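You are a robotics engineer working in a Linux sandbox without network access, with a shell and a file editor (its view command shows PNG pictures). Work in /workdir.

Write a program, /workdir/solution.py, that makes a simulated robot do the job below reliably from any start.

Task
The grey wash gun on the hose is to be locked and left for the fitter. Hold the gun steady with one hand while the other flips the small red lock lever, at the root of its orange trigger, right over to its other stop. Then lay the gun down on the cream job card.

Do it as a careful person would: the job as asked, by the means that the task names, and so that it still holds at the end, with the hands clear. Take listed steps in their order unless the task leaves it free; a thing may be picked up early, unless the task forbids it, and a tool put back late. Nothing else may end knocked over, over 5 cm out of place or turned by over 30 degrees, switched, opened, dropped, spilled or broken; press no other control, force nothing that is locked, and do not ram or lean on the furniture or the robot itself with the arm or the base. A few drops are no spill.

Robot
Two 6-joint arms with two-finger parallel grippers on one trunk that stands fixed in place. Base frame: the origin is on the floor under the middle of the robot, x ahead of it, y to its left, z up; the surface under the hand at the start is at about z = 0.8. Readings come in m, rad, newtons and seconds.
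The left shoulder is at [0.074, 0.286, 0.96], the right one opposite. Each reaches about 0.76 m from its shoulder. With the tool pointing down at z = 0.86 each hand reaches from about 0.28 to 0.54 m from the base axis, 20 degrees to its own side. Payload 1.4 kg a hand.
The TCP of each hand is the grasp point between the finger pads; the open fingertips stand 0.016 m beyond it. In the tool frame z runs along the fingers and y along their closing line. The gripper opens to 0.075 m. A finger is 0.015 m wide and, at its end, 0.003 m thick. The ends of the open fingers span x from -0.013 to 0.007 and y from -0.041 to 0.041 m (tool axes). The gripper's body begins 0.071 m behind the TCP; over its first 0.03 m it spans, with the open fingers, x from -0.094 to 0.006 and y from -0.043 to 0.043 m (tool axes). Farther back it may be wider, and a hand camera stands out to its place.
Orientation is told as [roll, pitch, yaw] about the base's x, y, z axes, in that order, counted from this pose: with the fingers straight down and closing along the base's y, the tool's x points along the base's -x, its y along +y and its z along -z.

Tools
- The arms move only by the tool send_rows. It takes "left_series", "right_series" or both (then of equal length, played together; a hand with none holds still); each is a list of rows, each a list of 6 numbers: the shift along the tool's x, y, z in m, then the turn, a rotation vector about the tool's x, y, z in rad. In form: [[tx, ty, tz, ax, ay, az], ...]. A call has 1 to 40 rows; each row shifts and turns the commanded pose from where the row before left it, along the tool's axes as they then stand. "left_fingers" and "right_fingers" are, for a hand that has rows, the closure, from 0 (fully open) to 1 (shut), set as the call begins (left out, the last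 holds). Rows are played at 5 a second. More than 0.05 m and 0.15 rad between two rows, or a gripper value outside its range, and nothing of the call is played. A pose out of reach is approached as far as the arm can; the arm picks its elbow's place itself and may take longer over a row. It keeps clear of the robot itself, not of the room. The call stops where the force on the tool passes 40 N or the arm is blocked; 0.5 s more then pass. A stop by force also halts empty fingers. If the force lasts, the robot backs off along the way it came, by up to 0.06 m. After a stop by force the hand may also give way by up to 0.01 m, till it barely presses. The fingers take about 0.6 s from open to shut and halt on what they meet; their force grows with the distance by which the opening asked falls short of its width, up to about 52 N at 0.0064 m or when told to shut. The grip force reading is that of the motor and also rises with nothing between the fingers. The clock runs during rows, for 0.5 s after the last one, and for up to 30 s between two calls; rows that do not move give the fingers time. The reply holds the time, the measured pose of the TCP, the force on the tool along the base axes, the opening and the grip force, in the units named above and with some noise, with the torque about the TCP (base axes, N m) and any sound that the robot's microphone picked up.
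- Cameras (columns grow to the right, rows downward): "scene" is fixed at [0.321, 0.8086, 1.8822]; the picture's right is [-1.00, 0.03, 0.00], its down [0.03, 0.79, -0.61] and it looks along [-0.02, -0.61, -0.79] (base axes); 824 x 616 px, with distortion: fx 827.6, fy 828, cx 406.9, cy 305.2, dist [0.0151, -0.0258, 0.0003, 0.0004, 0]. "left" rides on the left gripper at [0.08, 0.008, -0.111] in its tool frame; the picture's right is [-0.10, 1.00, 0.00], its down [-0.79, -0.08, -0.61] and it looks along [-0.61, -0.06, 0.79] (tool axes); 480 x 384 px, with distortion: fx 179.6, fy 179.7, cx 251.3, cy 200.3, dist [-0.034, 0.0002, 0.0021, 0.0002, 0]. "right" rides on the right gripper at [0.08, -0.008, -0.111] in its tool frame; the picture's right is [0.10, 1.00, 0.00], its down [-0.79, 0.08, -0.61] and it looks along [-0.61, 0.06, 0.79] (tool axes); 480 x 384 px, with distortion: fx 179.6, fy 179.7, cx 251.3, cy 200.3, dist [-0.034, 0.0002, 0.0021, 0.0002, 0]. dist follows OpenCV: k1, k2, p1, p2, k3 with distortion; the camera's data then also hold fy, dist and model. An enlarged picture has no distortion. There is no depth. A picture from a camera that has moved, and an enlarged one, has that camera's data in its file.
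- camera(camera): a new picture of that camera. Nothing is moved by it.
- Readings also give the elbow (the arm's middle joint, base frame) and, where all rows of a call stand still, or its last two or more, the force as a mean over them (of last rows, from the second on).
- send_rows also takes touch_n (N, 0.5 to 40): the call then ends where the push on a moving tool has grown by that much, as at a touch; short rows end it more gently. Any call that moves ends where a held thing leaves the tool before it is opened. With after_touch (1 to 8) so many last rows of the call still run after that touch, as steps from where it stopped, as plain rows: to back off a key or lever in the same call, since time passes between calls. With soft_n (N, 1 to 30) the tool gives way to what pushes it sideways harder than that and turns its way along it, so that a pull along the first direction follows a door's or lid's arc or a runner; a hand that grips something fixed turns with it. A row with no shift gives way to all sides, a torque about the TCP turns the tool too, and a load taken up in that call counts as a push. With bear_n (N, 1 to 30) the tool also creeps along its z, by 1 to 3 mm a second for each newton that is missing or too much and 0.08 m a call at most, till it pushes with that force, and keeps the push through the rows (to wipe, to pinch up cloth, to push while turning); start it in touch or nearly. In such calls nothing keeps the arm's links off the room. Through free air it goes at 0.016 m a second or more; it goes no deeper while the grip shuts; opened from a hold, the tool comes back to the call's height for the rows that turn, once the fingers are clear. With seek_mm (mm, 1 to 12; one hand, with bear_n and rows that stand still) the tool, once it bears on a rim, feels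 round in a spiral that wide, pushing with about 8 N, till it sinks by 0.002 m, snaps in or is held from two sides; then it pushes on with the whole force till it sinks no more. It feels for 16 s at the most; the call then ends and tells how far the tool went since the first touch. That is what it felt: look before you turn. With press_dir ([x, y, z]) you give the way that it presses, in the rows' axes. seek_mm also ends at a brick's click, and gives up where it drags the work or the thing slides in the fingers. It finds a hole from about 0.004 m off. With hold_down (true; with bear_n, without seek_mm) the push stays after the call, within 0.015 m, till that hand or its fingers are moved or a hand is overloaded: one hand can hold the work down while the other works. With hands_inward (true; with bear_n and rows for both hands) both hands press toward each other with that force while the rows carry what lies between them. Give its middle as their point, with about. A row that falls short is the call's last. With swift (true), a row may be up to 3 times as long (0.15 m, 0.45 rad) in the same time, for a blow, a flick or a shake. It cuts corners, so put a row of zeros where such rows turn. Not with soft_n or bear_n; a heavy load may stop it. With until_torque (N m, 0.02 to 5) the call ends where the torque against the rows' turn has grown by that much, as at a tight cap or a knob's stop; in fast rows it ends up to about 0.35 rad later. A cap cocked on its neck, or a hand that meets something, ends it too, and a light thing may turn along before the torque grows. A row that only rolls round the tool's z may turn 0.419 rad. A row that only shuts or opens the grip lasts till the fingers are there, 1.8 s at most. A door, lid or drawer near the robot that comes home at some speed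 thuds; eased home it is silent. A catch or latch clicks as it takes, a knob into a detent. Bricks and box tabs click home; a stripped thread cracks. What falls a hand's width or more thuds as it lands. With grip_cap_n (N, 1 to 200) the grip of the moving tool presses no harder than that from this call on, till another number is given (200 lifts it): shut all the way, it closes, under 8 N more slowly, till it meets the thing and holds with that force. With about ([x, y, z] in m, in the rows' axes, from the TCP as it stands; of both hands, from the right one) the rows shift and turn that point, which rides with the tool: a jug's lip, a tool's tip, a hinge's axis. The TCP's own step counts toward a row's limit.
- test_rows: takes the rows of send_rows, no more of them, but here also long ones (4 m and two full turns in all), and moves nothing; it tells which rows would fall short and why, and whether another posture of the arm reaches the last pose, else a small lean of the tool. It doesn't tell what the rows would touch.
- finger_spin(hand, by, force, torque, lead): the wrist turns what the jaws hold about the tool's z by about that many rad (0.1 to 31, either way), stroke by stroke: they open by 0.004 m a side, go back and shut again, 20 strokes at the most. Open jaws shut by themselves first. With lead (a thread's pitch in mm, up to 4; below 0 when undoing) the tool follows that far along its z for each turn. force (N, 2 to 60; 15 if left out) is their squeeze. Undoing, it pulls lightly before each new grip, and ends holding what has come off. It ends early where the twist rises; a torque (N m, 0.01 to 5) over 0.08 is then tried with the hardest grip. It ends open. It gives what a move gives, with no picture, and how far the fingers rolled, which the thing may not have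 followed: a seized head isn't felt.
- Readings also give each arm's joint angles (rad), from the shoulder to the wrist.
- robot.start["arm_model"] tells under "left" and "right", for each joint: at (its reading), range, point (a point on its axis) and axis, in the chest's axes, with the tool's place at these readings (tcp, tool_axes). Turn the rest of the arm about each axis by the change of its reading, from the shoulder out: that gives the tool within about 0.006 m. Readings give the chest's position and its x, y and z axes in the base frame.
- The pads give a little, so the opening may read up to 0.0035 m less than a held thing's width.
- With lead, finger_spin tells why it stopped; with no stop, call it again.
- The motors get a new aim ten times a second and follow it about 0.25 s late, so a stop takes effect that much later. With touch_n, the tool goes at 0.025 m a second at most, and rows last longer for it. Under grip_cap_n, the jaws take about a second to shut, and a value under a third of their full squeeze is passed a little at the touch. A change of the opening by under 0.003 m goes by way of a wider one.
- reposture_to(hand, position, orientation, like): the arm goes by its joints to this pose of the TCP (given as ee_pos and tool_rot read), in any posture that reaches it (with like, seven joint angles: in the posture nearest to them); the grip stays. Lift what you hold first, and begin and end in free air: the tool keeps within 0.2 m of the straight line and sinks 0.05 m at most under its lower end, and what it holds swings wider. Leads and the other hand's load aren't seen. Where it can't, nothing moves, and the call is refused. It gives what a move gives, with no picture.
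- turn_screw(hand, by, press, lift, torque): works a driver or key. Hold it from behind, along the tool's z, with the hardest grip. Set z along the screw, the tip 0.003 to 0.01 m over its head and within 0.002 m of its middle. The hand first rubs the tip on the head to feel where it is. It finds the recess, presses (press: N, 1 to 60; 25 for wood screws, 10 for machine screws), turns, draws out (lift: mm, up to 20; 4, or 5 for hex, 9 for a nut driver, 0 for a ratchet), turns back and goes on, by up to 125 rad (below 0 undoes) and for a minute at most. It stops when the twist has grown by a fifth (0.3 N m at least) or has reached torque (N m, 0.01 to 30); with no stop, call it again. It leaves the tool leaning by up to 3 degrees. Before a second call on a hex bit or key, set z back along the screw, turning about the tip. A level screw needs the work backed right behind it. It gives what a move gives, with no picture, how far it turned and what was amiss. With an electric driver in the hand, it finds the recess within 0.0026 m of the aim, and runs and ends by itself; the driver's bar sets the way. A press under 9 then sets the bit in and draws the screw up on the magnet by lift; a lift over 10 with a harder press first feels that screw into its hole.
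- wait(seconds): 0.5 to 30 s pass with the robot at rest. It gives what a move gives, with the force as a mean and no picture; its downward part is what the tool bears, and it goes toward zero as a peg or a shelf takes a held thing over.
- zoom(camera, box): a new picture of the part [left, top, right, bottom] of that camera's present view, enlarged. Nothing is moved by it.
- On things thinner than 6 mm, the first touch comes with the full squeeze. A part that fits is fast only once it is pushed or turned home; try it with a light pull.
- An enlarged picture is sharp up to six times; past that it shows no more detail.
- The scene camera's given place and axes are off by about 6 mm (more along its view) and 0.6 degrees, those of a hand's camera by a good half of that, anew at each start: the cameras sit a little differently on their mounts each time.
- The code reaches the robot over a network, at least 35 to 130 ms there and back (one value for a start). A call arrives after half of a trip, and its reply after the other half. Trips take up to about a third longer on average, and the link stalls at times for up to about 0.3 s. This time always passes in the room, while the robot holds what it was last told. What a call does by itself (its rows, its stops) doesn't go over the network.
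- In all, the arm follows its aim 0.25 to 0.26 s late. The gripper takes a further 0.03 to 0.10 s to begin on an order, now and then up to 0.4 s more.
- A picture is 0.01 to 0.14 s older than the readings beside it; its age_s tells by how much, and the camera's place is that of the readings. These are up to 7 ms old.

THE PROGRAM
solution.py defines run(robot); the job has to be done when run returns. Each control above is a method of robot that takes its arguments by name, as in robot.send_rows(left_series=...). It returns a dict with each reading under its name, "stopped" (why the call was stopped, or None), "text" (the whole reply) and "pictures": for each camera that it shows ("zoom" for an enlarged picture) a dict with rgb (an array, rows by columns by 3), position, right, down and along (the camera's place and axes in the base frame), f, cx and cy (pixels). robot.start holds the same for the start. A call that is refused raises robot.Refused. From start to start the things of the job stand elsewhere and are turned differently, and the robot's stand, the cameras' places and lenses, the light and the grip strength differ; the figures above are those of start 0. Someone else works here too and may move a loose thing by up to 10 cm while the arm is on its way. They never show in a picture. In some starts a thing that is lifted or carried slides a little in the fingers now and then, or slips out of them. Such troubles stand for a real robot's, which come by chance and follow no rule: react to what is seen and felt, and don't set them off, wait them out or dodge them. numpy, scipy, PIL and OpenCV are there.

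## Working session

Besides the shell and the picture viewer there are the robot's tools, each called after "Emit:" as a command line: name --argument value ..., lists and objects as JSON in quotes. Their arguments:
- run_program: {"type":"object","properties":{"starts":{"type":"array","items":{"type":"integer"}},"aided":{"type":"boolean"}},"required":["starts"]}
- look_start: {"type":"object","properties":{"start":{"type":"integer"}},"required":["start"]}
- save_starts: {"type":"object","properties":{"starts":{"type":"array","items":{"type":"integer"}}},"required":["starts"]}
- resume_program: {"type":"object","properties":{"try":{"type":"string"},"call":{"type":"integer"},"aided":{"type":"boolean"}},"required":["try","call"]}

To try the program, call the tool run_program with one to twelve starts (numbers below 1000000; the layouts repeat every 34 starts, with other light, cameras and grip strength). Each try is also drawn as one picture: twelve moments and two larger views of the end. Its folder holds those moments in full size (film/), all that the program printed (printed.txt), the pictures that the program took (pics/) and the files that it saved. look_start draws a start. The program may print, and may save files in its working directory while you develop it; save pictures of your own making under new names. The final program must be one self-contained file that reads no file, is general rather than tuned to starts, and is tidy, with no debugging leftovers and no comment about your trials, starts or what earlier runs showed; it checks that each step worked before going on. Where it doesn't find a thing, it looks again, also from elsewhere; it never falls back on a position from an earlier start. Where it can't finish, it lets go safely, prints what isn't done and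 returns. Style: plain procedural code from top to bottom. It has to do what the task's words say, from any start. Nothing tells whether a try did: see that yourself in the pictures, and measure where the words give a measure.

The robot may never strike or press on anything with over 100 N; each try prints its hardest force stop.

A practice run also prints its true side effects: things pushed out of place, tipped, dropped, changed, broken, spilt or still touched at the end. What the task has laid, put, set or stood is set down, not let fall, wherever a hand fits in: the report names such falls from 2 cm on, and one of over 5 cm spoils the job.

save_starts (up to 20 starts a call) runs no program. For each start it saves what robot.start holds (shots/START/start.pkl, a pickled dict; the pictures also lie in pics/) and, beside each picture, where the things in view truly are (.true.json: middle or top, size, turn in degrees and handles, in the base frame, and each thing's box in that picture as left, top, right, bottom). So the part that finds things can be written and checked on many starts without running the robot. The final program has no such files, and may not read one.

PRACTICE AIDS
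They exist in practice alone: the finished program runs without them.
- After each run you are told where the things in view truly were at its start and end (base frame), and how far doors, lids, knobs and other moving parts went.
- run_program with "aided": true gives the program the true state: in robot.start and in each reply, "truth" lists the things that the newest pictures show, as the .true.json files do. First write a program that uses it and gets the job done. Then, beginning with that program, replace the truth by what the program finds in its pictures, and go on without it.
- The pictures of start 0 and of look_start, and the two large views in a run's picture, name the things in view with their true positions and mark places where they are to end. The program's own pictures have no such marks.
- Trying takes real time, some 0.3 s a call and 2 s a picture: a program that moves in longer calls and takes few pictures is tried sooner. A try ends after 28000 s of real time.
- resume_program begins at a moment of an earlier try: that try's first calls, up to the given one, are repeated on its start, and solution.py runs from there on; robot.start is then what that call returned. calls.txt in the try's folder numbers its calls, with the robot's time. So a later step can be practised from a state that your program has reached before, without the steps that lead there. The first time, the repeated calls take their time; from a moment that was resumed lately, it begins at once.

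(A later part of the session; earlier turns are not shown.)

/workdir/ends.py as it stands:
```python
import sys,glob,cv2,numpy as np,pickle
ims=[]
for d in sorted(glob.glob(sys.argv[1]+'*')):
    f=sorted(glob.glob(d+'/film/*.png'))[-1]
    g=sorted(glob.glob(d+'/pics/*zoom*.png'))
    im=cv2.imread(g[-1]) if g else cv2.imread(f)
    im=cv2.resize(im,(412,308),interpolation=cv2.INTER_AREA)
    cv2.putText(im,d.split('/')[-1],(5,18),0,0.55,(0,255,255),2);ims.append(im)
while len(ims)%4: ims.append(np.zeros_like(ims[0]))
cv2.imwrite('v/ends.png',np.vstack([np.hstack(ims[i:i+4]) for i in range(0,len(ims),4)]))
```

Emit:
run_program --starts '[204,205,206,207,208,209,210,211,212,213,214,215]'

```text
start 204: the program ran to its end; ended at 107 s after 112 calls; force stops 0; side effects: none; picture: runs/019_start204/film.png
truly, at the start (base frame, m): wash gun middle [0.459, -0.178, 0.811], turned -120.0 degrees; trigger lock middle [0.405, -0.178, 0.812], turned to 0.0 degrees (shut 0.0, open 30.0); job card middle [0.381, 0.298, 0.8], turned -29.0 degrees; wash gun trigger middle [0.436, -0.186, 0.812], turned to -0.0 degrees (shut 0.0, open 14.0); sponge middle [0.32, -0.54, 0.816]; spray bottle trigger middle [0.337, -0.646, 1.025], turned to -0.0 degrees (shut 0.0, open 20.0)
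truly, at the end (base frame, m): wash gun middle [0.398, 0.283, 0.812], turned -132.0 degrees; trigger lock middle [0.349, 0.293, 0.812], turned to 30.0 degrees (shut 0.0, open 30.0); job card middle [0.381, 0.298, 0.8], turned -29.0 degrees; wash gun trigger middle [0.374, 0.278, 0.812], turned to -0.0 degrees (shut 0.0, open 14.0); sponge middle [0.32, -0.54, 0.816]; spray bottle trigger middle [0.337, -0.646, 1.025], turned to -0.0 degrees (shut 0.0, open 20.0); pin rack middle [0.665, 0.32, 0.812], turned -90.0 degrees; spray bottle middle [0.35, -0.68, 0.935], turned -70.0 degrees
truly, parts that move: trigger lock turns from 0 (shut) to 30 (open) degrees: 0 at the start, 0 to 30 on the way, 30 at the end; wash gun trigger turns from 0 (shut) to 14 (open) degrees: -0 at the start, -0 to -0 on the way, -0 at the end; spray bottle trigger turns from 0 (shut) to 20 (open) degrees: -0 at the start, -0 to -0 on the way, -0 at the end

start 205: the program ran to its end; ended at 135 s after 134 calls; force stops 0; side effects: none; picture: runs/019_start205/film.png
truly, at the start (base frame, m): wash gun middle [0.559, -0.128, 0.811], turned -120.0 degrees; trigger lock middle [0.505, -0.129, 0.812], turned to 0.0 degrees (shut 0.0, open 30.0); job card middle [0.483, 0.361, 0.8], turned 100.0 degrees; wash gun trigger middle [0.536, -0.136, 0.812], turned to -0.0 degrees (shut 0.0, open 14.0); sponge middle [0.42, -0.49, 0.816]
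truly, at the end (base frame, m): wash gun middle [0.501, 0.345, 0.812], turned 165.0 degrees; trigger lock middle [0.455, 0.365, 0.812], turned to 30.0 degrees (shut 0.0, open 30.0); job card middle [0.483, 0.361, 0.8], turned 100.0 degrees; wash gun trigger middle [0.477, 0.345, 0.812], turned to -0.0 degrees (shut 0.0, open 14.0); sponge middle [0.42, -0.49, 0.816]; spray bottle trigger middle [0.437, -0.596, 1.025], turned to -0.0 degrees (shut 0.0, open 20.0); spray bottle middle [0.45, -0.63, 0.935], turned -70.0 degrees
truly, parts that move: trigger lock turns from 0 (shut) to 30 (open) degrees: 0 at the start, 0 to 30 on the way, 30 at the end; wash gun trigger turns from 0 (shut) to 14 (open) degrees: -0 at the start, -0 to -0 on the way, -0 at the end; spray bottle trigger turns from 0 (shut) to 20 (open) degrees: -0 at the start, -0 to -0 on the way, -0 at the end

start 206: the program ran to its end; ended at 119 s after 114 calls; force stops 0; side effects: none; picture: runs/019_start206/film.png
truly, at the start (base frame, m): wash gun middle [0.509, -0.128, 0.811], turned -120.0 degrees; trigger lock middle [0.455, -0.129, 0.812], turned to 0.0 degrees (shut 0.0, open 30.0); job card middle [0.505, 0.274, 0.8], turned 18.0 degrees; spray bottle trigger middle [0.387, -0.596, 1.025], turned to -0.0 degrees (shut 0.0, open 20.0); sponge middle [0.37, -0.49, 0.816]; spray bottle middle [0.4, -0.63, 0.935], turned -70.0 degrees; wash gun trigger middle [0.486, -0.136, 0.812], turned to -0.0 degrees (shut 0.0, open 14.0); rag middle [0.39, -0.842, 0.803]
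truly, at the end (base frame, m): wash gun middle [0.523, 0.25, 0.812], turned -151.0 degrees; trigger lock middle [0.479, 0.273, 0.812], turned to 30.0 degrees (shut 0.0, open 30.0); job card middle [0.506, 0.27, 0.8], turned 12.0 degrees; wash gun trigger middle [0.499, 0.251, 0.812], turned to -0.0 degrees (shut 0.0, open 14.0); sponge middle [0.37, -0.49, 0.816]; spray bottle middle [0.4, -0.63, 0.935], turned -70.0 degrees
truly, parts that move: trigger lock turns from 0 (shut) to 30 (open) degrees: 0 at the start, 0 to 30 on the way, 30 at the end; spray bottle trigger turns from 0 (shut) to 20 (open) degrees: -0 at the start, -0 to -0 on the way, -0 at the end; wash gun trigger turns from 0 (shut) to 14 (open) degrees: -0 at the start, -0 to -0 on the way, -0 at the end

start 207: the program ran to its end; ended at 121 s after 124 calls; force stops 0; side effects: none; picture: runs/019_start207/film.png
truly, at the start (base frame, m): wash gun middle [0.509, -0.128, 0.811], turned -120.0 degrees; trigger lock middle [0.455, -0.129, 0.812], turned to 0.0 degrees (shut 0.0, open 30.0); job card middle [0.45, 0.095, 0.8], turned -153.0 degrees; wash gun trigger middle [0.486, -0.136, 0.812], turned to -0.0 degrees (shut 0.0, open 14.0); sponge middle [0.37, -0.49, 0.816]; spray bottle middle [0.4, -0.63, 0.935], turned -70.0 degrees
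truly, at the end (base frame, m): wash gun middle [0.466, 0.075, 0.812], turned -143.0 degrees; trigger lock middle [0.417, 0.086, 0.812], turned to 30.0 degrees (shut 0.0, open 30.0); job card middle [0.45, 0.095, 0.8], turned -153.0 degrees; wash gun trigger middle [0.442, 0.071, 0.812], turned to -0.0 degrees (shut 0.0, open 14.0); sponge middle [0.37, -0.49, 0.816]
truly, parts that move: trigger lock turns from 0 (shut) to 30 (open) degrees: 0 at the start, 0 to 30 on the way, 30 at the end; wash gun trigger turns from 0 (shut) to 14 (open) degrees: -0 at the start, -0 to -0 on the way, -0 at the end

start 208: the program ran to its end; ended at 118 s after 125 calls; force stops 0; side effects: none; picture: runs/019_start208/film.png
truly, at the start (base frame, m): wash gun middle [0.509, -0.128, 0.811], turned -120.0 degrees; trigger lock middle [0.455, -0.129, 0.812], turned to 0.0 degrees (shut 0.0, open 30.0); job card middle [0.414, 0.137, 0.8], turned -141.0 degrees; wash gun trigger middle [0.486, -0.136, 0.812], turned to -0.0 degrees (shut 0.0, open 14.0); sponge middle [0.37, -0.49, 0.816]; spray bottle middle [0.4, -0.63, 0.935], turned -70.0 degrees
truly, at the end (base frame, m): wash gun middle [0.424, 0.113, 0.812], turned -147.0 degrees; trigger lock middle [0.376, 0.126, 0.812], turned to 30.0 degrees (shut 0.0, open 30.0); job card middle [0.414, 0.132, 0.8], turned -150.0 degrees; wash gun trigger middle [0.4, 0.109, 0.812], turned to -0.0 degrees (shut 0.0, open 14.0); sponge middle [0.37, -0.49, 0.816]; spray bottle trigger middle [0.387, -0.596, 1.025], turned to -0.0 degrees (shut 0.0, open 20.0); spray bottle middle [0.4, -0.63, 0.935], turned -70.0 degrees
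truly, parts that move: trigger lock turns from 0 (shut) to 30 (open) degrees: 0 at the start, 0 to 30 on the way, 30 at the end; wash gun trigger turns from 0 (shut) to 14 (open) degrees: -0 at the start, -0 to -0 on the way, -0 at the end; spray bottle trigger turns from 0 (shut) to 20 (open) degrees: -0 at the start, -0 to -0 on the way, -0 at the end

start 209: the program ran to its end; ended at 107 s after 104 calls; force stops 0; side effects: none; picture: runs/019_start209/film.png
truly, at the start (base frame, m): wash gun middle [0.459, -0.078, 0.811], turned -120.0 degrees; trigger lock middle [0.405, -0.078, 0.812], turned to 0.0 degrees (shut 0.0, open 30.0); job card middle [0.464, 0.201, 0.8], turned 91.0 degrees; wash gun trigger middle [0.436, -0.086, 0.812], turned to -0.0 degrees (shut 0.0, open 14.0); sponge middle [0.32, -0.44, 0.816]
truly, at the end (base frame, m): wash gun middle [0.479, 0.183, 0.812], turned -140.0 degrees; trigger lock middle [0.433, 0.203, 0.812], turned to 30.0 degrees (shut 0.0, open 30.0); job card middle [0.464, 0.199, 0.8], turned 91.0 degrees; wash gun trigger middle [0.455, 0.183, 0.812], turned to -0.0 degrees (shut 0.0, open 14.0); sponge middle [0.32, -0.44, 0.816]; spray bottle middle [0.35, -0.58, 0.935], turned -70.0 degrees
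truly, parts that move: trigger lock turns from 0 (shut) to 30 (open) degrees: 0 at the start, 0 to 30 on the way, 30 at the end; wash gun trigger turns from 0 (shut) to 14 (open) degrees: -0 at the start, -0 to -0 on the way, -0 at the end

start 210: the program ran to its end; ended at 120 s after 126 calls; force stops 0; side effects: none; picture: runs/019_start210/film.png
truly, at the start (base frame, m): wash gun middle [0.509, -0.128, 0.811], turned -120.0 degrees; trigger lock middle [0.455, -0.129, 0.812], turned to 0.0 degrees (shut 0.0, open 30.0); job card middle [0.488, 0.093, 0.8], turned 29.0 degrees; wash gun trigger middle [0.486, -0.136, 0.812], turned to -0.0 degrees (shut 0.0, open 14.0); sponge middle [0.37, -0.49, 0.816]; spray bottle middle [0.4, -0.63, 0.935], turned -70.0 degrees
truly, at the end (base frame, m): wash gun middle [0.493, 0.076, 0.812], turned -172.0 degrees; trigger lock middle [0.45, 0.102, 0.812], turned to 30.0 degrees (shut 0.0, open 30.0); job card middle [0.486, 0.092, 0.8], turned 22.0 degrees; wash gun trigger middle [0.469, 0.079, 0.812], turned to -0.0 degrees (shut 0.0, open 14.0); sponge middle [0.37, -0.49, 0.816]; spray bottle middle [0.4, -0.63, 0.935], turned -70.0 degrees
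truly, parts that move: trigger lock turns from 0 (shut) to 30 (open) degrees: 0 at the start, 0 to 30 on the way, 30 at the end; wash gun trigger turns from 0 (shut) to 14 (open) degrees: -0 at the start, -0 to -0 on the way, -0 at the end

start 211: the program ran to its end; ended at 122 s after 120 calls; force stops 0; side effects: none; picture: runs/019_start211/film.png
truly, at the start (base frame, m): wash gun middle [0.509, -0.178, 0.811], turned -120.0 degrees; trigger lock middle [0.455, -0.179, 0.812], turned to 0.0 degrees (shut 0.0, open 30.0); job card middle [0.481, 0.179, 0.8], turned -73.0 degrees; wash gun trigger middle [0.486, -0.186, 0.812], turned to -0.0 degrees (shut 0.0, open 14.0); sponge middle [0.37, -0.54, 0.816]; spray bottle middle [0.4, -0.68, 0.935], turned -70.0 degrees
truly, at the end (base frame, m): wash gun middle [0.493, 0.158, 0.812], turned -138.0 degrees; trigger lock middle [0.446, 0.177, 0.812], turned to 30.0 degrees (shut 0.0, open 30.0); job card middle [0.481, 0.178, 0.8], turned -73.0 degrees; wash gun trigger middle [0.469, 0.157, 0.812], turned to -0.0 degrees (shut 0.0, open 14.0); sponge middle [0.37, -0.54, 0.816]; spray bottle middle [0.4, -0.68, 0.935], turned -70.0 degrees
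truly, parts that move: trigger lock turns from 0 (shut) to 30 (open) degrees: 0 at the start, 0 to 30 on the way, 30 at the end; wash gun trigger turns from 0 (shut) to 14 (open) degrees: -0 at the start, -0 to -0 on the way, -0 at the end

start 212: the program ran to its end; ended at 118 s after 121 calls; force stops 0; side effects: none; picture: runs/019_start212/film.png
truly, at the start (base frame, m): wash gun middle [0.509, -0.128, 0.811], turned -120.0 degrees; trigger lock middle [0.455, -0.129, 0.812], turned to 0.0 degrees (shut 0.0, open 30.0); job card middle [0.385, 0.273, 0.8], turned -167.0 degrees; wash gun trigger middle [0.486, -0.136, 0.812], turned to -0.0 degrees (shut 0.0, open 14.0); sponge middle [0.37, -0.49, 0.816]; spray bottle middle [0.4, -0.63, 0.935], turned -70.0 degrees
truly, at the end (base frame, m): wash gun middle [0.4, 0.259, 0.812], turned 176.0 degrees; trigger lock middle [0.349, 0.263, 0.812], turned to 30.0 degrees (shut 0.0, open 30.0); job card middle [0.385, 0.272, 0.8], turned -167.0 degrees; wash gun trigger middle [0.377, 0.251, 0.812], turned to -0.0 degrees (shut 0.0, open 14.0); sponge middle [0.37, -0.49, 0.816]; spray bottle middle [0.4, -0.63, 0.935], turned -70.0 degrees
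truly, parts that move: trigger lock turns from 0 (shut) to 30 (open) degrees: 0 at the start, 0 to 30 on the way, 30 at the end; wash gun trigger turns from 0 (shut) to 14 (open) degrees: -0 at the start, -0 to -0 on the way, -0 at the end

start 213: the program ran to its end; ended at 110 s after 114 calls; force stops 0; side effects: none; picture: runs/019_start213/film.png
truly, at the start (base frame, m): wash gun middle [0.459, -0.128, 0.811], turned -120.0 degrees; trigger lock middle [0.405, -0.128, 0.812], turned to 0.0 degrees (shut 0.0, open 30.0); job card middle [0.453, 0.138, 0.8], turned 25.0 degrees; wash gun trigger middle [0.436, -0.136, 0.812], turned to -0.0 degrees (shut 0.0, open 14.0); sponge middle [0.32, -0.49, 0.816]
truly, at the end (base frame, m): wash gun middle [0.464, 0.127, 0.812], turned -152.0 degrees; trigger lock middle [0.417, 0.145, 0.812], turned to 30.0 degrees (shut 0.0, open 30.0); job card middle [0.453, 0.138, 0.8], turned 25.0 degrees; wash gun trigger middle [0.44, 0.126, 0.812], turned to -0.0 degrees (shut 0.0, open 14.0); sponge middle [0.32, -0.49, 0.816]; spray bottle middle [0.35, -0.63, 0.935], turned -70.0 degrees; pin rack middle [0.665, 0.37, 0.812], turned -90.0 degrees
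truly, parts that move: trigger lock turns from 0 (shut) to 30 (open) degrees: 0 at the start, 0 to 30 on the way, 30 at the end; wash gun trigger turns from 0 (shut) to 14 (open) degrees: -0 at the start, -0 to -0 on the way, -0 at the end

start 214: the program ran to its end; ended at 114 s after 119 calls; force stops 0; side effects: none; picture: runs/019_start214/film.png
truly, at the start (base frame, m): wash gun middle [0.509, -0.178, 0.811], turned -120.0 degrees; trigger lock middle [0.455, -0.179, 0.812], turned to 0.0 degrees (shut 0.0, open 30.0); job card middle [0.482, 0.222, 0.8], turned 73.0 degrees; wash gun trigger middle [0.486, -0.186, 0.812], turned to -0.0 degrees (shut 0.0, open 14.0); sponge middle [0.37, -0.54, 0.816]; spray bottle trigger middle [0.387, -0.646, 1.025], turned to -0.0 degrees (shut 0.0, open 20.0)
truly, at the end (base frame, m): wash gun middle [0.497, 0.207, 0.812], turned -136.0 degrees; trigger lock middle [0.45, 0.224, 0.812], turned to 30.0 degrees (shut 0.0, open 30.0); job card middle [0.482, 0.219, 0.8], turned 72.0 degrees; wash gun trigger middle [0.473, 0.205, 0.812], turned to -0.0 degrees (shut 0.0, open 14.0); sponge middle [0.37, -0.54, 0.816]; spray bottle trigger middle [0.387, -0.646, 1.025], turned to -0.0 degrees (shut 0.0, open 20.0); spray bottle middle [0.4, -0.68, 0.935], turned -70.0 degrees
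truly, parts that move: trigger lock turns from 0 (shut) to 30 (open) degrees: 0 at the start, 0 to 30 on the way, 30 at the end; wash gun trigger turns from 0 (shut) to 14 (open) degrees: -0 at the start, -0 to -0 on the way, -0 at the end; spray bottle trigger turns from 0 (shut) to 20 (open) degrees: -0 at the start, -0 to -0 on the way, -0 at the end

start 215: the program ran to its end; ended at 112 s after 119 calls; force stops 0; side effects: none; picture: runs/019_start215/film.png
truly, at the start (base frame, m): wash gun middle [0.509, -0.128, 0.811], turned -120.0 degrees; trigger lock middle [0.455, -0.129, 0.812], turned to 0.0 degrees (shut 0.0, open 30.0); job card middle [0.454, 0.051, 0.8], turned 46.0 degrees; wash gun trigger middle [0.486, -0.136, 0.812], turned to -0.0 degrees (shut 0.0, open 14.0); sponge middle [0.37, -0.49, 0.816]
truly, at the end (base frame, m): wash gun middle [0.464, 0.038, 0.812], turned -131.0 degrees; trigger lock middle [0.415, 0.052, 0.812], turned to 30.0 degrees (shut 0.0, open 30.0); job card middle [0.454, 0.049, 0.8], turned 45.0 degrees; wash gun trigger middle [0.44, 0.035, 0.812], turned to -0.0 degrees (shut 0.0, open 14.0); sponge middle [0.37, -0.49, 0.816]; spray bottle middle [0.4, -0.63, 0.935], turned -70.0 degrees
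truly, parts that move: trigger lock turns from 0 (shut) to 30 (open) degrees: 0 at the start, 0 to 30 on the way, 30 at the end; wash gun trigger turns from 0 (shut) to 14 (open) degrees: -0 at the start, -0 to -0 on the way, -0 at the end
```

```bash
cd /workdir && for d in runs/019_*; do echo "$d: $(cat $d/printed.txt | head -3)"; done; python3 ends.py runs/019_; ls runs/019_start204; head -30 runs/019_start204/calls.txt
```

```text
runs/019_start204: 
runs/019_start205: 
runs/019_start206: 
runs/019_start207: 
runs/019_start208: 
runs/019_start209: 
runs/019_start210: 
runs/019_start211: 
runs/019_start212: 
runs/019_start213: 
runs/019_start214: 
runs/019_start215: 
calls.txt
film
film.png
pics
printed.txt
solution.py
1 0.1 s zoom
2 0.2 s zoom
3 0.3 s camera
4 0.5 s zoom
5 1.9 s camera
6 2.7 s zoom
7 4.5 s send_rows
8 5.9 s send_rows
9 5.9 s camera
10 6.1 s zoom
11 7.7 s test_rows
12 7.7 s test_rows
13 7.8 s test_rows
14 7.8 s test_rows
15 10.0 s send_rows
16 10.1 s zoom
17 12.3 s send_rows
18 12.4 s zoom
19 14.0 s send_rows
20 14.1 s zoom
21 15.4 s send_rows
22 15.4 s zoom
23 17.2 s send_rows
24 17.2 s zoom
25 18.4 s send_rows
26 18.4 s zoom
27 20.4 s send_rows
28 20.4 s zoom
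29 22.3 s send_rows
30 22.4 s zoom
```

View /workdir/v/ends.png

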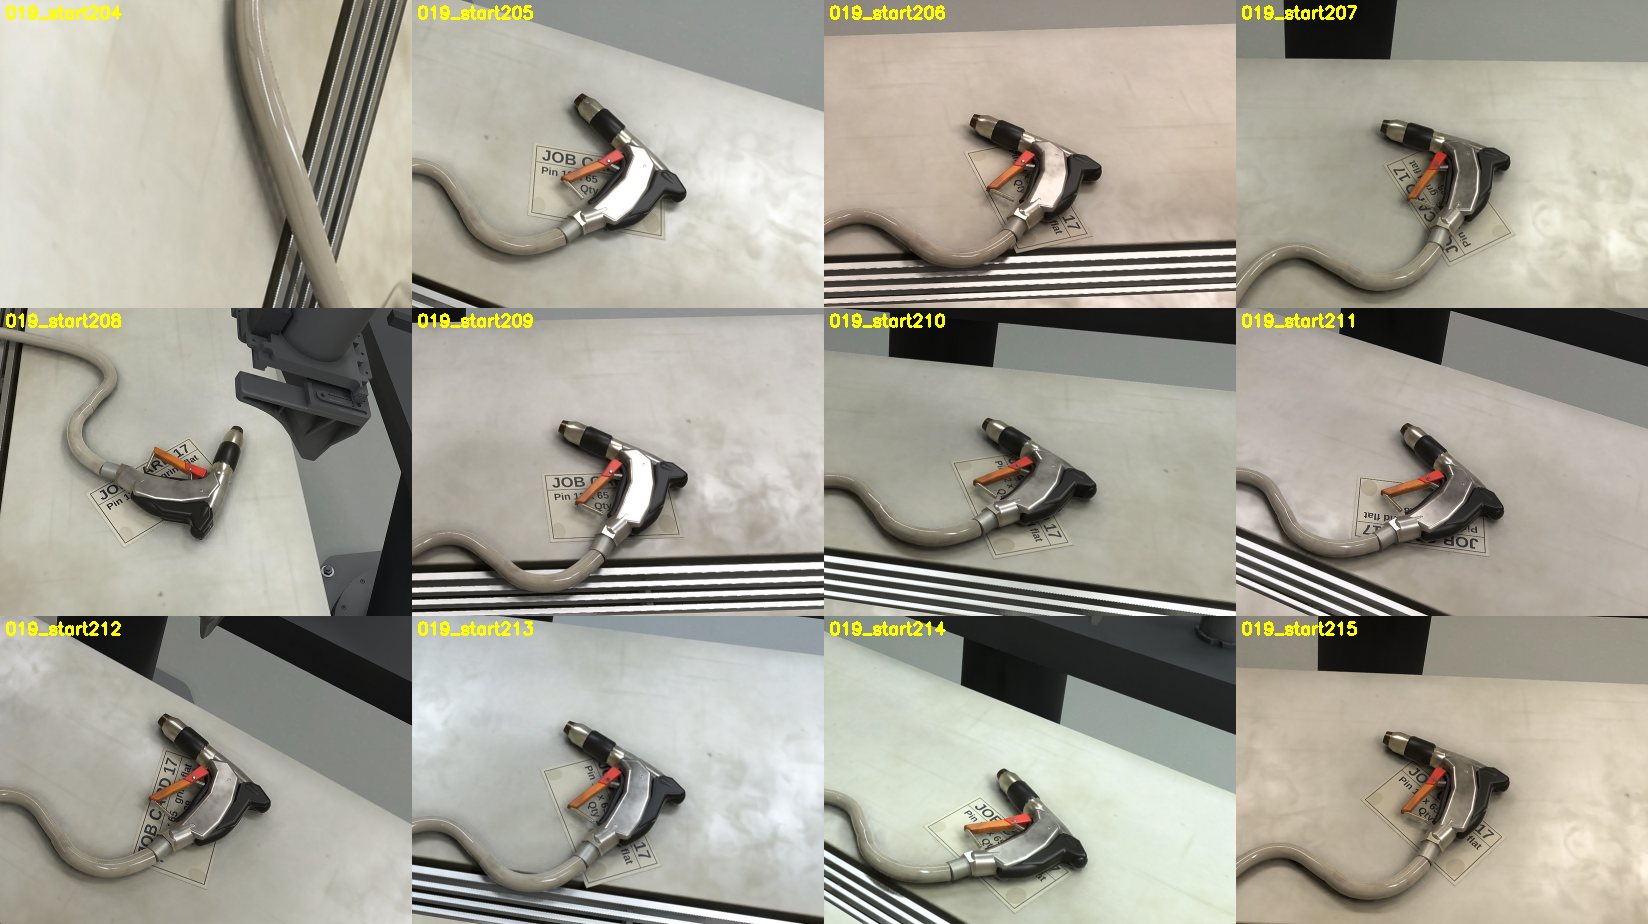

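View /workdir/runs/019_start206/film.png

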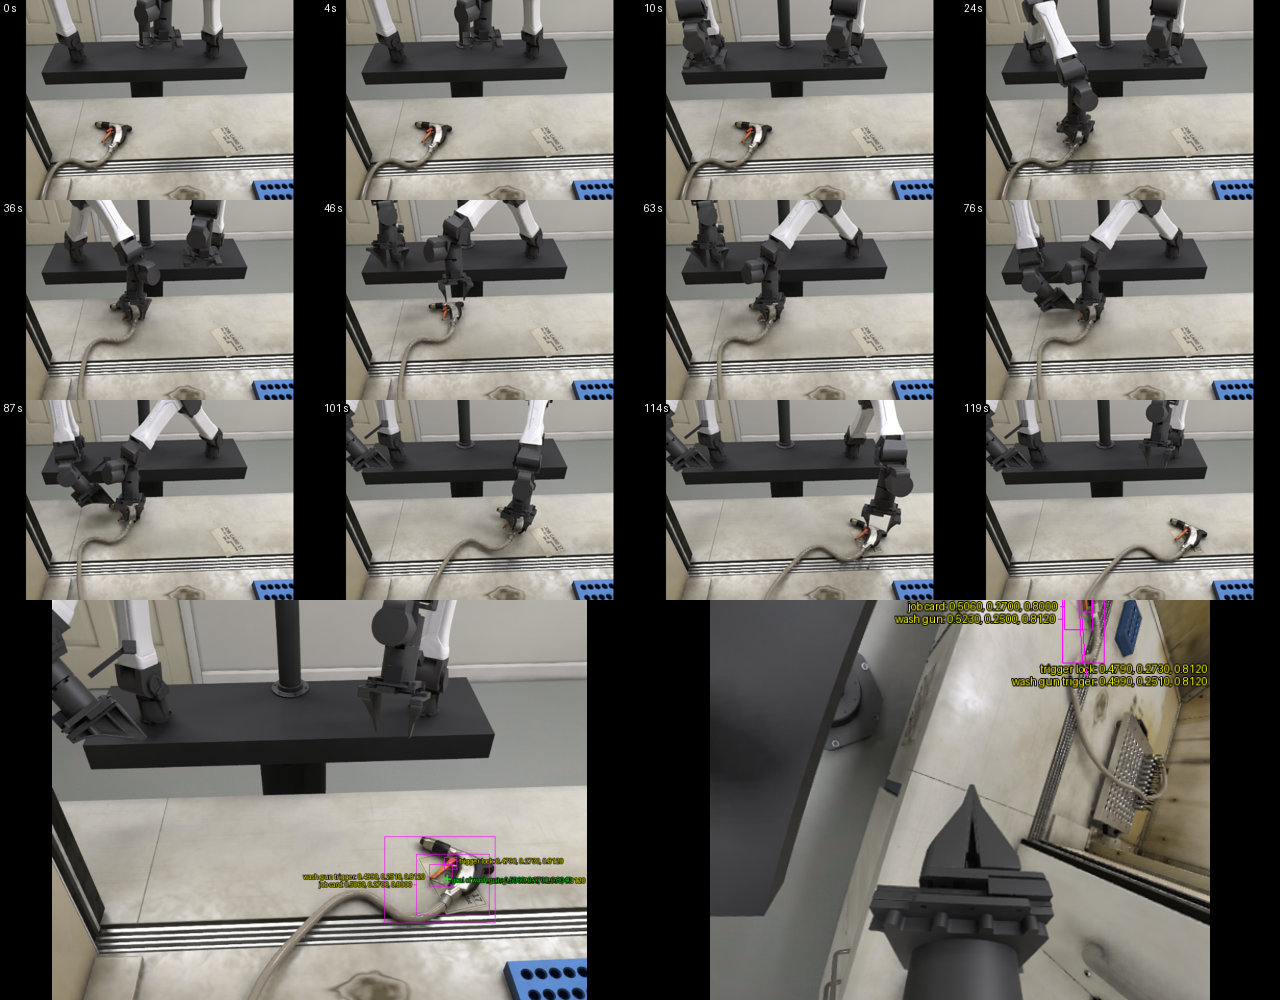

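View /workdir/runs/019_start204/film.png

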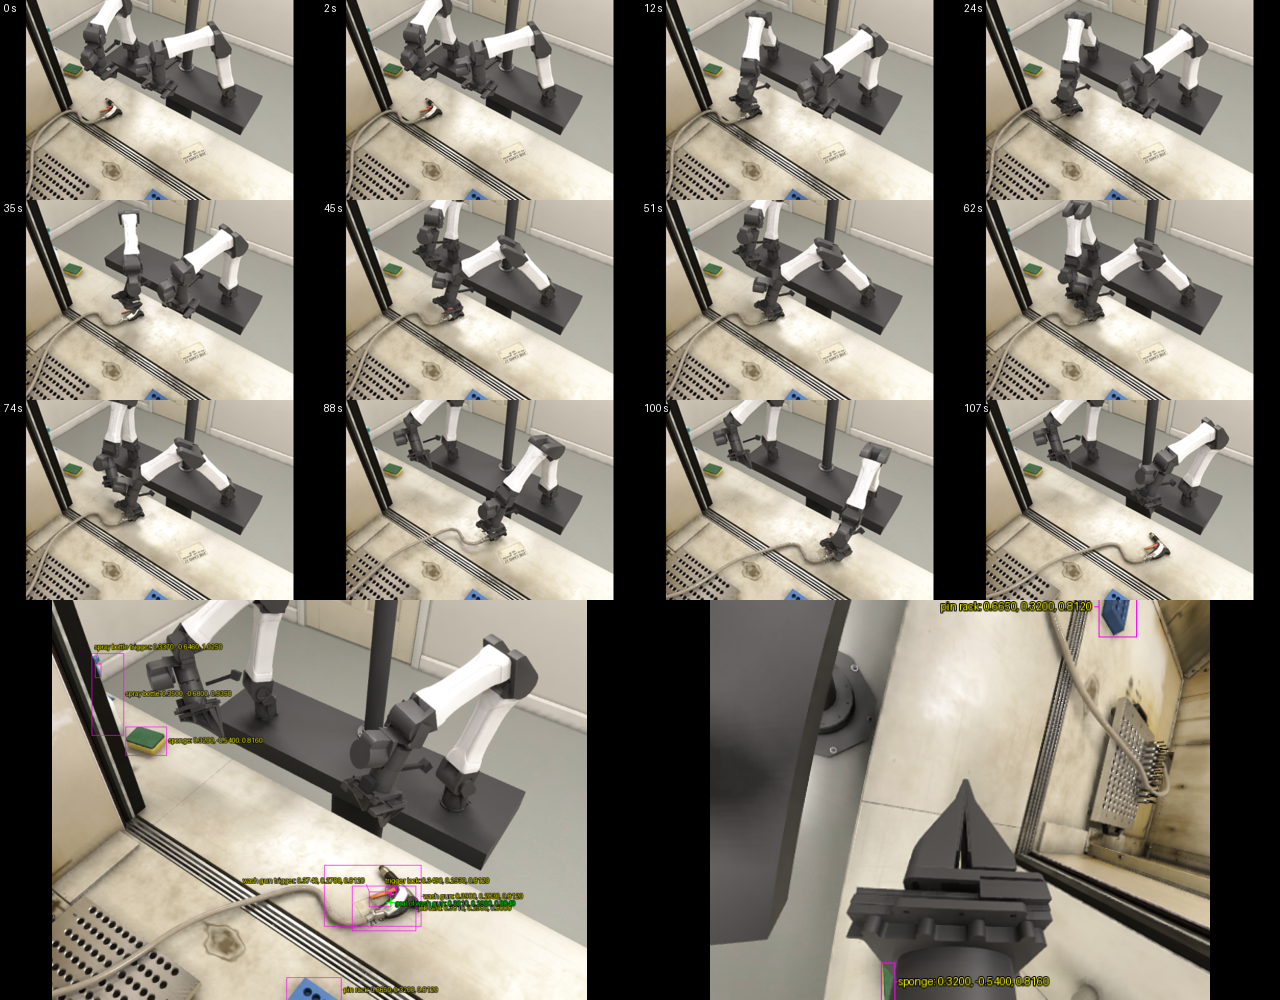

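```bash
cd /workdir && cat runs/019_*/calls.txt | awk '{$1="";$2="";$3="";print}' | sort | uniq -c; tail -22 runs/019_start204/calls.txt; ls runs/019_start204/pics | tail -20; cat runs/019_start204/pics/$(ls runs/019_start204/pics | tail -2 | head -1) | head -c 900
```

```text
     64    camera
    603    send_rows
    173    test_rows
    592    zoom
91 88.3 s send_rows
92 88.4 s zoom
93 88.6 s zoom
94 90.8 s zoom
95 91.3 s test_rows
96 94.5 s send_rows
97 94.5 s zoom
98 94.8 s zoom
99 95.3 s zoom
100 97.5 s send_rows
101 98.5 s send_rows
102 100.2 s send_rows
103 102.2 s send_rows
104 104.4 s send_rows
105 104.5 s camera
106 104.6 s zoom
107 106.2 s zoom
108 106.4 s zoom
109 106.7 s zoom
110 107.0 s zoom
111 107.2 s zoom
112 107.3 s camera
112_zoom.json
112_zoom.png
113_zoom.json
113_zoom.png
120_scene.json
120_scene.png
121_zoom.json
121_zoom.png
122_zoom.json
122_zoom.png
123_zoom.json
123_zoom.png
124_zoom.json
124_zoom.png
125_zoom.json
125_zoom.png
126_zoom.json
126_zoom.png
127_right.json
127_right.png
{"position": [0.1963, -0.2661, 1.0715], "right": [0.8013, 0.2357, 0.5499], "down": [0.1705, -0.9709, 0.1679], "along": [0.5734, -0.0408, -0.8183], "f": 179.6, "cx": 251.3, "cy": 200.3, "fy": 179.7, "dist": [-0.034, 0.0002, 0.0021, 0.0002, 0], "model": "radial", "age_s": 0.043}
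```

Emit:
run_program --starts '[216,217,218,219,220,221,222,223,224,225,226,227]'

```text
start 216: the program ran to its end; ended at 123 s after 123 calls; force stops 0; side effects: none; picture: runs/020_start216/film.png
truly, at the start (base frame, m): wash gun middle [0.509, -0.078, 0.811], turned -120.0 degrees; trigger lock middle [0.455, -0.079, 0.812], turned to 0.0 degrees (shut 0.0, open 30.0); job card middle [0.491, 0.353, 0.8], turned 178.0 degrees; spray bottle trigger middle [0.387, -0.546, 1.025], turned to -0.0 degrees (shut 0.0, open 20.0); sponge middle [0.37, -0.44, 0.816]; spray bottle middle [0.4, -0.58, 0.935], turned -70.0 degrees; wash gun trigger middle [0.486, -0.086, 0.812], turned to -0.0 degrees (shut 0.0, open 14.0); rag middle [0.39, -0.792, 0.803]
truly, at the end (base frame, m): wash gun middle [0.505, 0.346, 0.812], turned -150.0 degrees; trigger lock middle [0.459, 0.365, 0.812], turned to 30.0 degrees (shut 0.0, open 30.0); job card middle [0.493, 0.354, 0.8], turned 179.0 degrees; sponge middle [0.37, -0.44, 0.816]; wash gun trigger middle [0.481, 0.345, 0.812], turned to -0.0 degrees (shut 0.0, open 14.0)
truly, parts that move: trigger lock turns from 0 (shut) to 30 (open) degrees: 0 at the start, 0 to 30 on the way, 30 at the end; spray bottle trigger turns from 0 (shut) to 20 (open) degrees: -0 at the start, -0 to -0 on the way, -0 at the end; wash gun trigger turns from 0 (shut) to 14 (open) degrees: -0 at the start, -0 to -0 on the way, -0 at the end

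start 217: the program ran to its end; ended at 107 s after 108 calls; force stops 0; side effects: none; picture: runs/020_start217/film.png
truly, at the start (base frame, m): wash gun middle [0.459, -0.128, 0.811], turned -120.0 degrees; trigger lock middle [0.405, -0.128, 0.812], turned to 0.0 degrees (shut 0.0, open 30.0); job card middle [0.393, 0.121, 0.8], turned 77.0 degrees; wash gun trigger middle [0.436, -0.136, 0.812], turned to -0.0 degrees (shut 0.0, open 14.0); sponge middle [0.32, -0.49, 0.816]
truly, at the end (base frame, m): wash gun middle [0.406, 0.104, 0.812], turned -145.0 degrees; trigger lock middle [0.357, 0.116, 0.812], turned to 30.0 degrees (shut 0.0, open 30.0); job card middle [0.393, 0.12, 0.8], turned 77.0 degrees; wash gun trigger middle [0.382, 0.1, 0.812], turned to -0.0 degrees (shut 0.0, open 14.0); sponge middle [0.32, -0.49, 0.816]; spray bottle middle [0.35, -0.63, 0.935], turned -70.0 degrees; pin rack middle [0.665, 0.37, 0.812], turned -90.0 degrees
truly, parts that move: trigger lock turns from 0 (shut) to 30 (open) degrees: 0 at the start, 0 to 30 on the way, 30 at the end; wash gun trigger turns from 0 (shut) to 14 (open) degrees: -0 at the start, -0 to -0 on the way, -0 at the end

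start 218: the program ran to its end; ended at 91 s after 89 calls; force stops 0; side effects: none; picture: runs/020_start218/film.png
truly, at the start (base frame, m): wash gun middle [0.459, -0.078, 0.811], turned -120.0 degrees; trigger lock middle [0.405, -0.078, 0.812], turned to 0.0 degrees (shut 0.0, open 30.0); job card middle [0.471, 0.339, 0.8], turned -69.0 degrees; wash gun trigger middle [0.436, -0.086, 0.812], turned to -0.0 degrees (shut 0.0, open 14.0); sponge middle [0.32, -0.44, 0.816]
truly, at the end (base frame, m): wash gun middle [0.485, 0.322, 0.812], turned -143.0 degrees; trigger lock middle [0.44, 0.345, 0.812], turned to 30.0 degrees (shut 0.0, open 30.0); job card middle [0.471, 0.339, 0.8], turned -69.0 degrees; sponge middle [0.32, -0.44, 0.816]; wash gun trigger middle [0.461, 0.323, 0.812], turned to -0.0 degrees (shut 0.0, open 14.0); spray bottle trigger middle [0.337, -0.546, 1.025], turned to -0.0 degrees (shut 0.0, open 20.0); spray bottle middle [0.35, -0.58, 0.935], turned -70.0 degrees
truly, parts that move: trigger lock turns from 0 (shut) to 30 (open) degrees: 0 at the start, 0 to 30 on the way, 30 at the end; wash gun trigger turns from 0 (shut) to 14 (open) degrees: -0 at the start, -0 to -0 on the way, -0 at the end; spray bottle trigger turns from 0 (shut) to 20 (open) degrees: -0 at the start, -0 to -0 on the way, -0 at the end

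start 219: the program ran to its end; ended at 118 s after 123 calls; force stops 0; side effects: none; picture: runs/020_start219/film.png
truly, at the start (base frame, m): wash gun middle [0.509, -0.178, 0.811], turned -120.0 degrees; trigger lock middle [0.455, -0.179, 0.812], turned to 0.0 degrees (shut 0.0, open 30.0); job card middle [0.502, 0.016, 0.8], turned 35.0 degrees; wash gun trigger middle [0.486, -0.186, 0.812], turned to -0.0 degrees (shut 0.0, open 14.0); sponge middle [0.37, -0.54, 0.816]
truly, at the end (base frame, m): wash gun middle [0.518, -0.005, 0.812], turned -154.0 degrees; trigger lock middle [0.472, 0.013, 0.812], turned to 30.0 degrees (shut 0.0, open 30.0); job card middle [0.501, 0.012, 0.8], turned 29.0 degrees; sponge middle [0.37, -0.54, 0.816]; wash gun trigger middle [0.494, -0.006, 0.812], turned to -0.0 degrees (shut 0.0, open 14.0); spray bottle middle [0.4, -0.68, 0.935], turned -70.0 degrees
truly, parts that move: trigger lock turns from 0 (shut) to 30 (open) degrees: 0 at the start, 0 to 30 on the way, 30 at the end; wash gun trigger turns from 0 (shut) to 14 (open) degrees: -0 at the start, -0 to -0 on the way, -0 at the end

start 220: the program ran to its end; ended at 121 s after 120 calls; force stops 0; side effects: none; picture: runs/020_start220/film.png
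truly, at the start (base frame, m): wash gun middle [0.509, -0.128, 0.811], turned -120.0 degrees; trigger lock middle [0.455, -0.129, 0.812], turned to 0.0 degrees (shut 0.0, open 30.0); job card middle [0.416, 0.19, 0.8], turned -10.0 degrees; wash gun trigger middle [0.486, -0.136, 0.812], turned to -0.0 degrees (shut 0.0, open 14.0); sponge middle [0.37, -0.49, 0.816]; spray bottle trigger middle [0.387, -0.596, 1.025], turned to -0.0 degrees (shut 0.0, open 20.0); spray bottle middle [0.4, -0.63, 0.935], turned -70.0 degrees
truly, at the end (base frame, m): wash gun middle [0.429, 0.173, 0.812], turned -138.0 degrees; trigger lock middle [0.379, 0.18, 0.812], turned to 30.0 degrees (shut 0.0, open 30.0); job card middle [0.416, 0.19, 0.8], turned -10.0 degrees; wash gun trigger middle [0.405, 0.166, 0.812], turned to -0.0 degrees (shut 0.0, open 14.0); sponge middle [0.37, -0.49, 0.816]; spray bottle trigger middle [0.387, -0.596, 1.025], turned to -0.0 degrees (shut 0.0, open 20.0); spray bottle middle [0.4, -0.63, 0.935], turned -70.0 degrees
truly, parts that move: trigger lock turns from 0 (shut) to 30 (open) degrees: 0 at the start, 0 to 30 on the way, 30 at the end; wash gun trigger turns from 0 (shut) to 14 (open) degrees: -0 at the start, -0 to -0 on the way, -0 at the end; spray bottle trigger turns from 0 (shut) to 20 (open) degrees: -0 at the start, -0 to -0 on the way, -0 at the end

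start 221: the program ran to its end; ended at 88 s after 82 calls; force stops 0; side effects: none; picture: runs/020_start221/film.png
truly, at the start (base frame, m): wash gun middle [0.509, -0.078, 0.811], turned -120.0 degrees; trigger lock middle [0.455, -0.079, 0.812], turned to 0.0 degrees (shut 0.0, open 30.0); job card middle [0.417, 0.156, 0.8], turned 152.0 degrees; wash gun trigger middle [0.486, -0.086, 0.812], turned to -0.0 degrees (shut 0.0, open 14.0); sponge middle [0.37, -0.44, 0.816]; spray bottle middle [0.4, -0.58, 0.935], turned -70.0 degrees
truly, at the end (base frame, m): wash gun middle [0.431, 0.144, 0.812], turned -145.0 degrees; trigger lock middle [0.382, 0.155, 0.812], turned to 30.0 degrees (shut 0.0, open 30.0); job card middle [0.417, 0.156, 0.8], turned 152.0 degrees; wash gun trigger middle [0.407, 0.139, 0.812], turned to -0.0 degrees (shut 0.0, open 14.0); sponge middle [0.37, -0.44, 0.816]
truly, parts that move: trigger lock turns from 0 (shut) to 30 (open) degrees: 0 at the start, 0 to 30 on the way, 30 at the end; wash gun trigger turns from 0 (shut) to 14 (open) degrees: -0 at the start, -0 to -0 on the way, -0 at the end

start 222: the program ran to its end; ended at 82 s after 86 calls; force stops 0; side effects: none; picture: runs/020_start222/film.png
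truly, at the start (base frame, m): wash gun middle [0.459, -0.078, 0.811], turned -120.0 degrees; trigger lock middle [0.405, -0.078, 0.812], turned to 0.0 degrees (shut 0.0, open 30.0); job card middle [0.386, 0.2, 0.8], turned 134.0 degrees; wash gun trigger middle [0.436, -0.086, 0.812], turned to -0.0 degrees (shut 0.0, open 14.0); sponge middle [0.32, -0.44, 0.816]
truly, at the end (base frame, m): wash gun middle [0.41, 0.19, 0.812], turned -131.0 degrees; trigger lock middle [0.361, 0.202, 0.812], turned to 30.0 degrees (shut 0.0, open 30.0); job card middle [0.386, 0.199, 0.8], turned 134.0 degrees; wash gun trigger middle [0.386, 0.186, 0.812], turned to -0.0 degrees (shut 0.0, open 14.0); sponge middle [0.32, -0.44, 0.816]
truly, parts that move: trigger lock turns from 0 (shut) to 30 (open) degrees: 0 at the start, 0 to 30 on the way, 30 at the end; wash gun trigger turns from 0 (shut) to 14 (open) degrees: -0 at the start, -0 to -0 on the way, -0 at the end

start 223: the program ran to its end; ended at 109 s after 116 calls; force stops 0; side effects: none; picture: runs/020_start223/film.png
truly, at the start (base frame, m): wash gun middle [0.459, -0.128, 0.811], turned -120.0 degrees; trigger lock middle [0.405, -0.128, 0.812], turned to 0.0 degrees (shut 0.0, open 30.0); job card middle [0.359, 0.196, 0.8], turned 161.0 degrees; wash gun trigger middle [0.436, -0.136, 0.812], turned to -0.0 degrees (shut 0.0, open 14.0); sponge middle [0.32, -0.49, 0.816]
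truly, at the end (base frame, m): wash gun middle [0.377, 0.186, 0.812], turned -141.0 degrees; trigger lock middle [0.327, 0.189, 0.812], turned to 30.0 degrees (shut 0.0, open 30.0); job card middle [0.361, 0.197, 0.8], turned 161.0 degrees; wash gun trigger middle [0.354, 0.178, 0.812], turned to -0.0 degrees (shut 0.0, open 14.0); sponge middle [0.32, -0.49, 0.816]; spray bottle middle [0.35, -0.63, 0.935], turned -70.0 degrees
truly, parts that move: trigger lock turns from 0 (shut) to 30 (open) degrees: 0 at the start, 0 to 30 on the way, 30 at the end; wash gun trigger turns from 0 (shut) to 14 (open) degrees: -0 at the start, -0 to -0 on the way, -0 at the end

start 224: the program ran to its end; ended at 105 s after 106 calls; force stops 0; side effects: none; picture: runs/020_start224/film.png
truly, at the start (base frame, m): wash gun middle [0.459, -0.178, 0.811], turned -120.0 degrees; trigger lock middle [0.405, -0.178, 0.812], turned to 0.0 degrees (shut 0.0, open 30.0); job card middle [0.404, 0.164, 0.8], turned -95.0 degrees; wash gun trigger middle [0.436, -0.186, 0.812], turned to -0.0 degrees (shut 0.0, open 14.0); sponge middle [0.32, -0.54, 0.816]; spray bottle trigger middle [0.337, -0.646, 1.025], turned to -0.0 degrees (shut 0.0, open 20.0)
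truly, at the end (base frame, m): wash gun middle [0.418, 0.151, 0.812], turned -131.0 degrees; trigger lock middle [0.369, 0.163, 0.812], turned to 30.0 degrees (shut 0.0, open 30.0); job card middle [0.404, 0.164, 0.8], turned -95.0 degrees; wash gun trigger middle [0.394, 0.147, 0.812], turned to -0.0 degrees (shut 0.0, open 14.0); sponge middle [0.32, -0.54, 0.816]; spray bottle trigger middle [0.337, -0.646, 1.025], turned to -0.0 degrees (shut 0.0, open 20.0); spray bottle middle [0.35, -0.68, 0.935], turned -70.0 degrees; pin rack middle [0.665, 0.32, 0.812], turned -90.0 degrees
truly, parts that move: trigger lock turns from 0 (shut) to 30 (open) degrees: 0 at the start, 0 to 30 on the way, 30 at the end; wash gun trigger turns from 0 (shut) to 14 (open) degrees: -0 at the start, -0 to -0 on the way, -0 at the end; spray bottle trigger turns from 0 (shut) to 20 (open) degrees: -0 at the start, -0 to -0 on the way, -0 at the end

start 225: the program ran to its end; ended at 107 s after 110 calls; force stops 0; side effects: none; picture: runs/020_start225/film.png
truly, at the start (base frame, m): wash gun middle [0.509, -0.078, 0.811], turned -120.0 degrees; trigger lock middle [0.455, -0.079, 0.812], turned to 0.0 degrees (shut 0.0, open 30.0); job card middle [0.404, 0.234, 0.8], turned -139.0 degrees; wash gun trigger middle [0.486, -0.086, 0.812], turned to -0.0 degrees (shut 0.0, open 14.0); sponge middle [0.37, -0.44, 0.816]
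truly, at the end (base frame, m): wash gun middle [0.422, 0.223, 0.812], turned -139.0 degrees; trigger lock middle [0.372, 0.233, 0.812], turned to 30.0 degrees (shut 0.0, open 30.0); job card middle [0.404, 0.234, 0.8], turned -139.0 degrees; wash gun trigger middle [0.398, 0.218, 0.812], turned to -0.0 degrees (shut 0.0, open 14.0); sponge middle [0.37, -0.44, 0.816]; spray bottle middle [0.4, -0.58, 0.935], turned -70.0 degrees
truly, parts that move: trigger lock turns from 0 (shut) to 30 (open) degrees: 0 at the start, 0 to 30 on the way, 30 at the end; wash gun trigger turns from 0 (shut) to 14 (open) degrees: -0 at the start, -0 to -0 on the way, -0 at the end

start 226: the program ran to its end; ended at 103 s after 108 calls; force stops 0; side effects: none; picture: runs/020_start226/film.png
truly, at the start (base frame, m): wash gun middle [0.559, -0.128, 0.811], turned -120.0 degrees; trigger lock middle [0.505, -0.129, 0.812], turned to 0.0 degrees (shut 0.0, open 30.0); job card middle [0.547, 0.149, 0.8], turned -84.0 degrees; wash gun trigger middle [0.536, -0.136, 0.812], turned to -0.0 degrees (shut 0.0, open 14.0); sponge middle [0.42, -0.49, 0.816]; spray bottle middle [0.45, -0.63, 0.935], turned -70.0 degrees
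truly, at the end (base frame, m): wash gun middle [0.553, 0.13, 0.812], turned -146.0 degrees; trigger lock middle [0.51, 0.156, 0.812], turned to 30.0 degrees (shut 0.0, open 30.0); job card middle [0.547, 0.148, 0.8], turned -84.0 degrees; wash gun trigger middle [0.529, 0.133, 0.812], turned to -0.0 degrees (shut 0.0, open 14.0); sponge middle [0.42, -0.49, 0.816]
truly, parts that move: trigger lock turns from 0 (shut) to 30 (open) degrees: 0 at the start, 0 to 30 on the way, 30 at the end; wash gun trigger turns from 0 (shut) to 14 (open) degrees: -0 at the start, -0 to -0 on the way, -0 at the end

start 227: the program ran to its end; ended at 129 s after 139 calls; force stops 0; side effects: none; picture: runs/020_start227/film.png
truly, at the start (base frame, m): wash gun middle [0.509, -0.128, 0.811], turned -120.0 degrees; trigger lock middle [0.455, -0.129, 0.812], turned to 0.0 degrees (shut 0.0, open 30.0); job card middle [0.431, 0.226, 0.8], turned -167.0 degrees; wash gun trigger middle [0.486, -0.136, 0.812], turned to -0.0 degrees (shut 0.0, open 14.0); sponge middle [0.37, -0.49, 0.816]; spray bottle middle [0.4, -0.63, 0.935], turned -70.0 degrees
truly, at the end (base frame, m): wash gun middle [0.441, 0.208, 0.812], turned -128.0 degrees; trigger lock middle [0.391, 0.218, 0.812], turned to 30.0 degrees (shut 0.0, open 30.0); job card middle [0.431, 0.226, 0.8], turned -167.0 degrees; wash gun trigger middle [0.417, 0.203, 0.812], turned to -0.0 degrees (shut 0.0, open 14.0); sponge middle [0.37, -0.49, 0.816]; spray bottle middle [0.4, -0.63, 0.935], turned -70.0 degrees
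truly, parts that move: trigger lock turns from 0 (shut) to 30 (open) degrees: 0 at the start, 0 to 30 on the way, 30 at the end; wash gun trigger turns from 0 (shut) to 14 (open) degrees: -0 at the start, -0 to -0 on the way, -0 at the end
```

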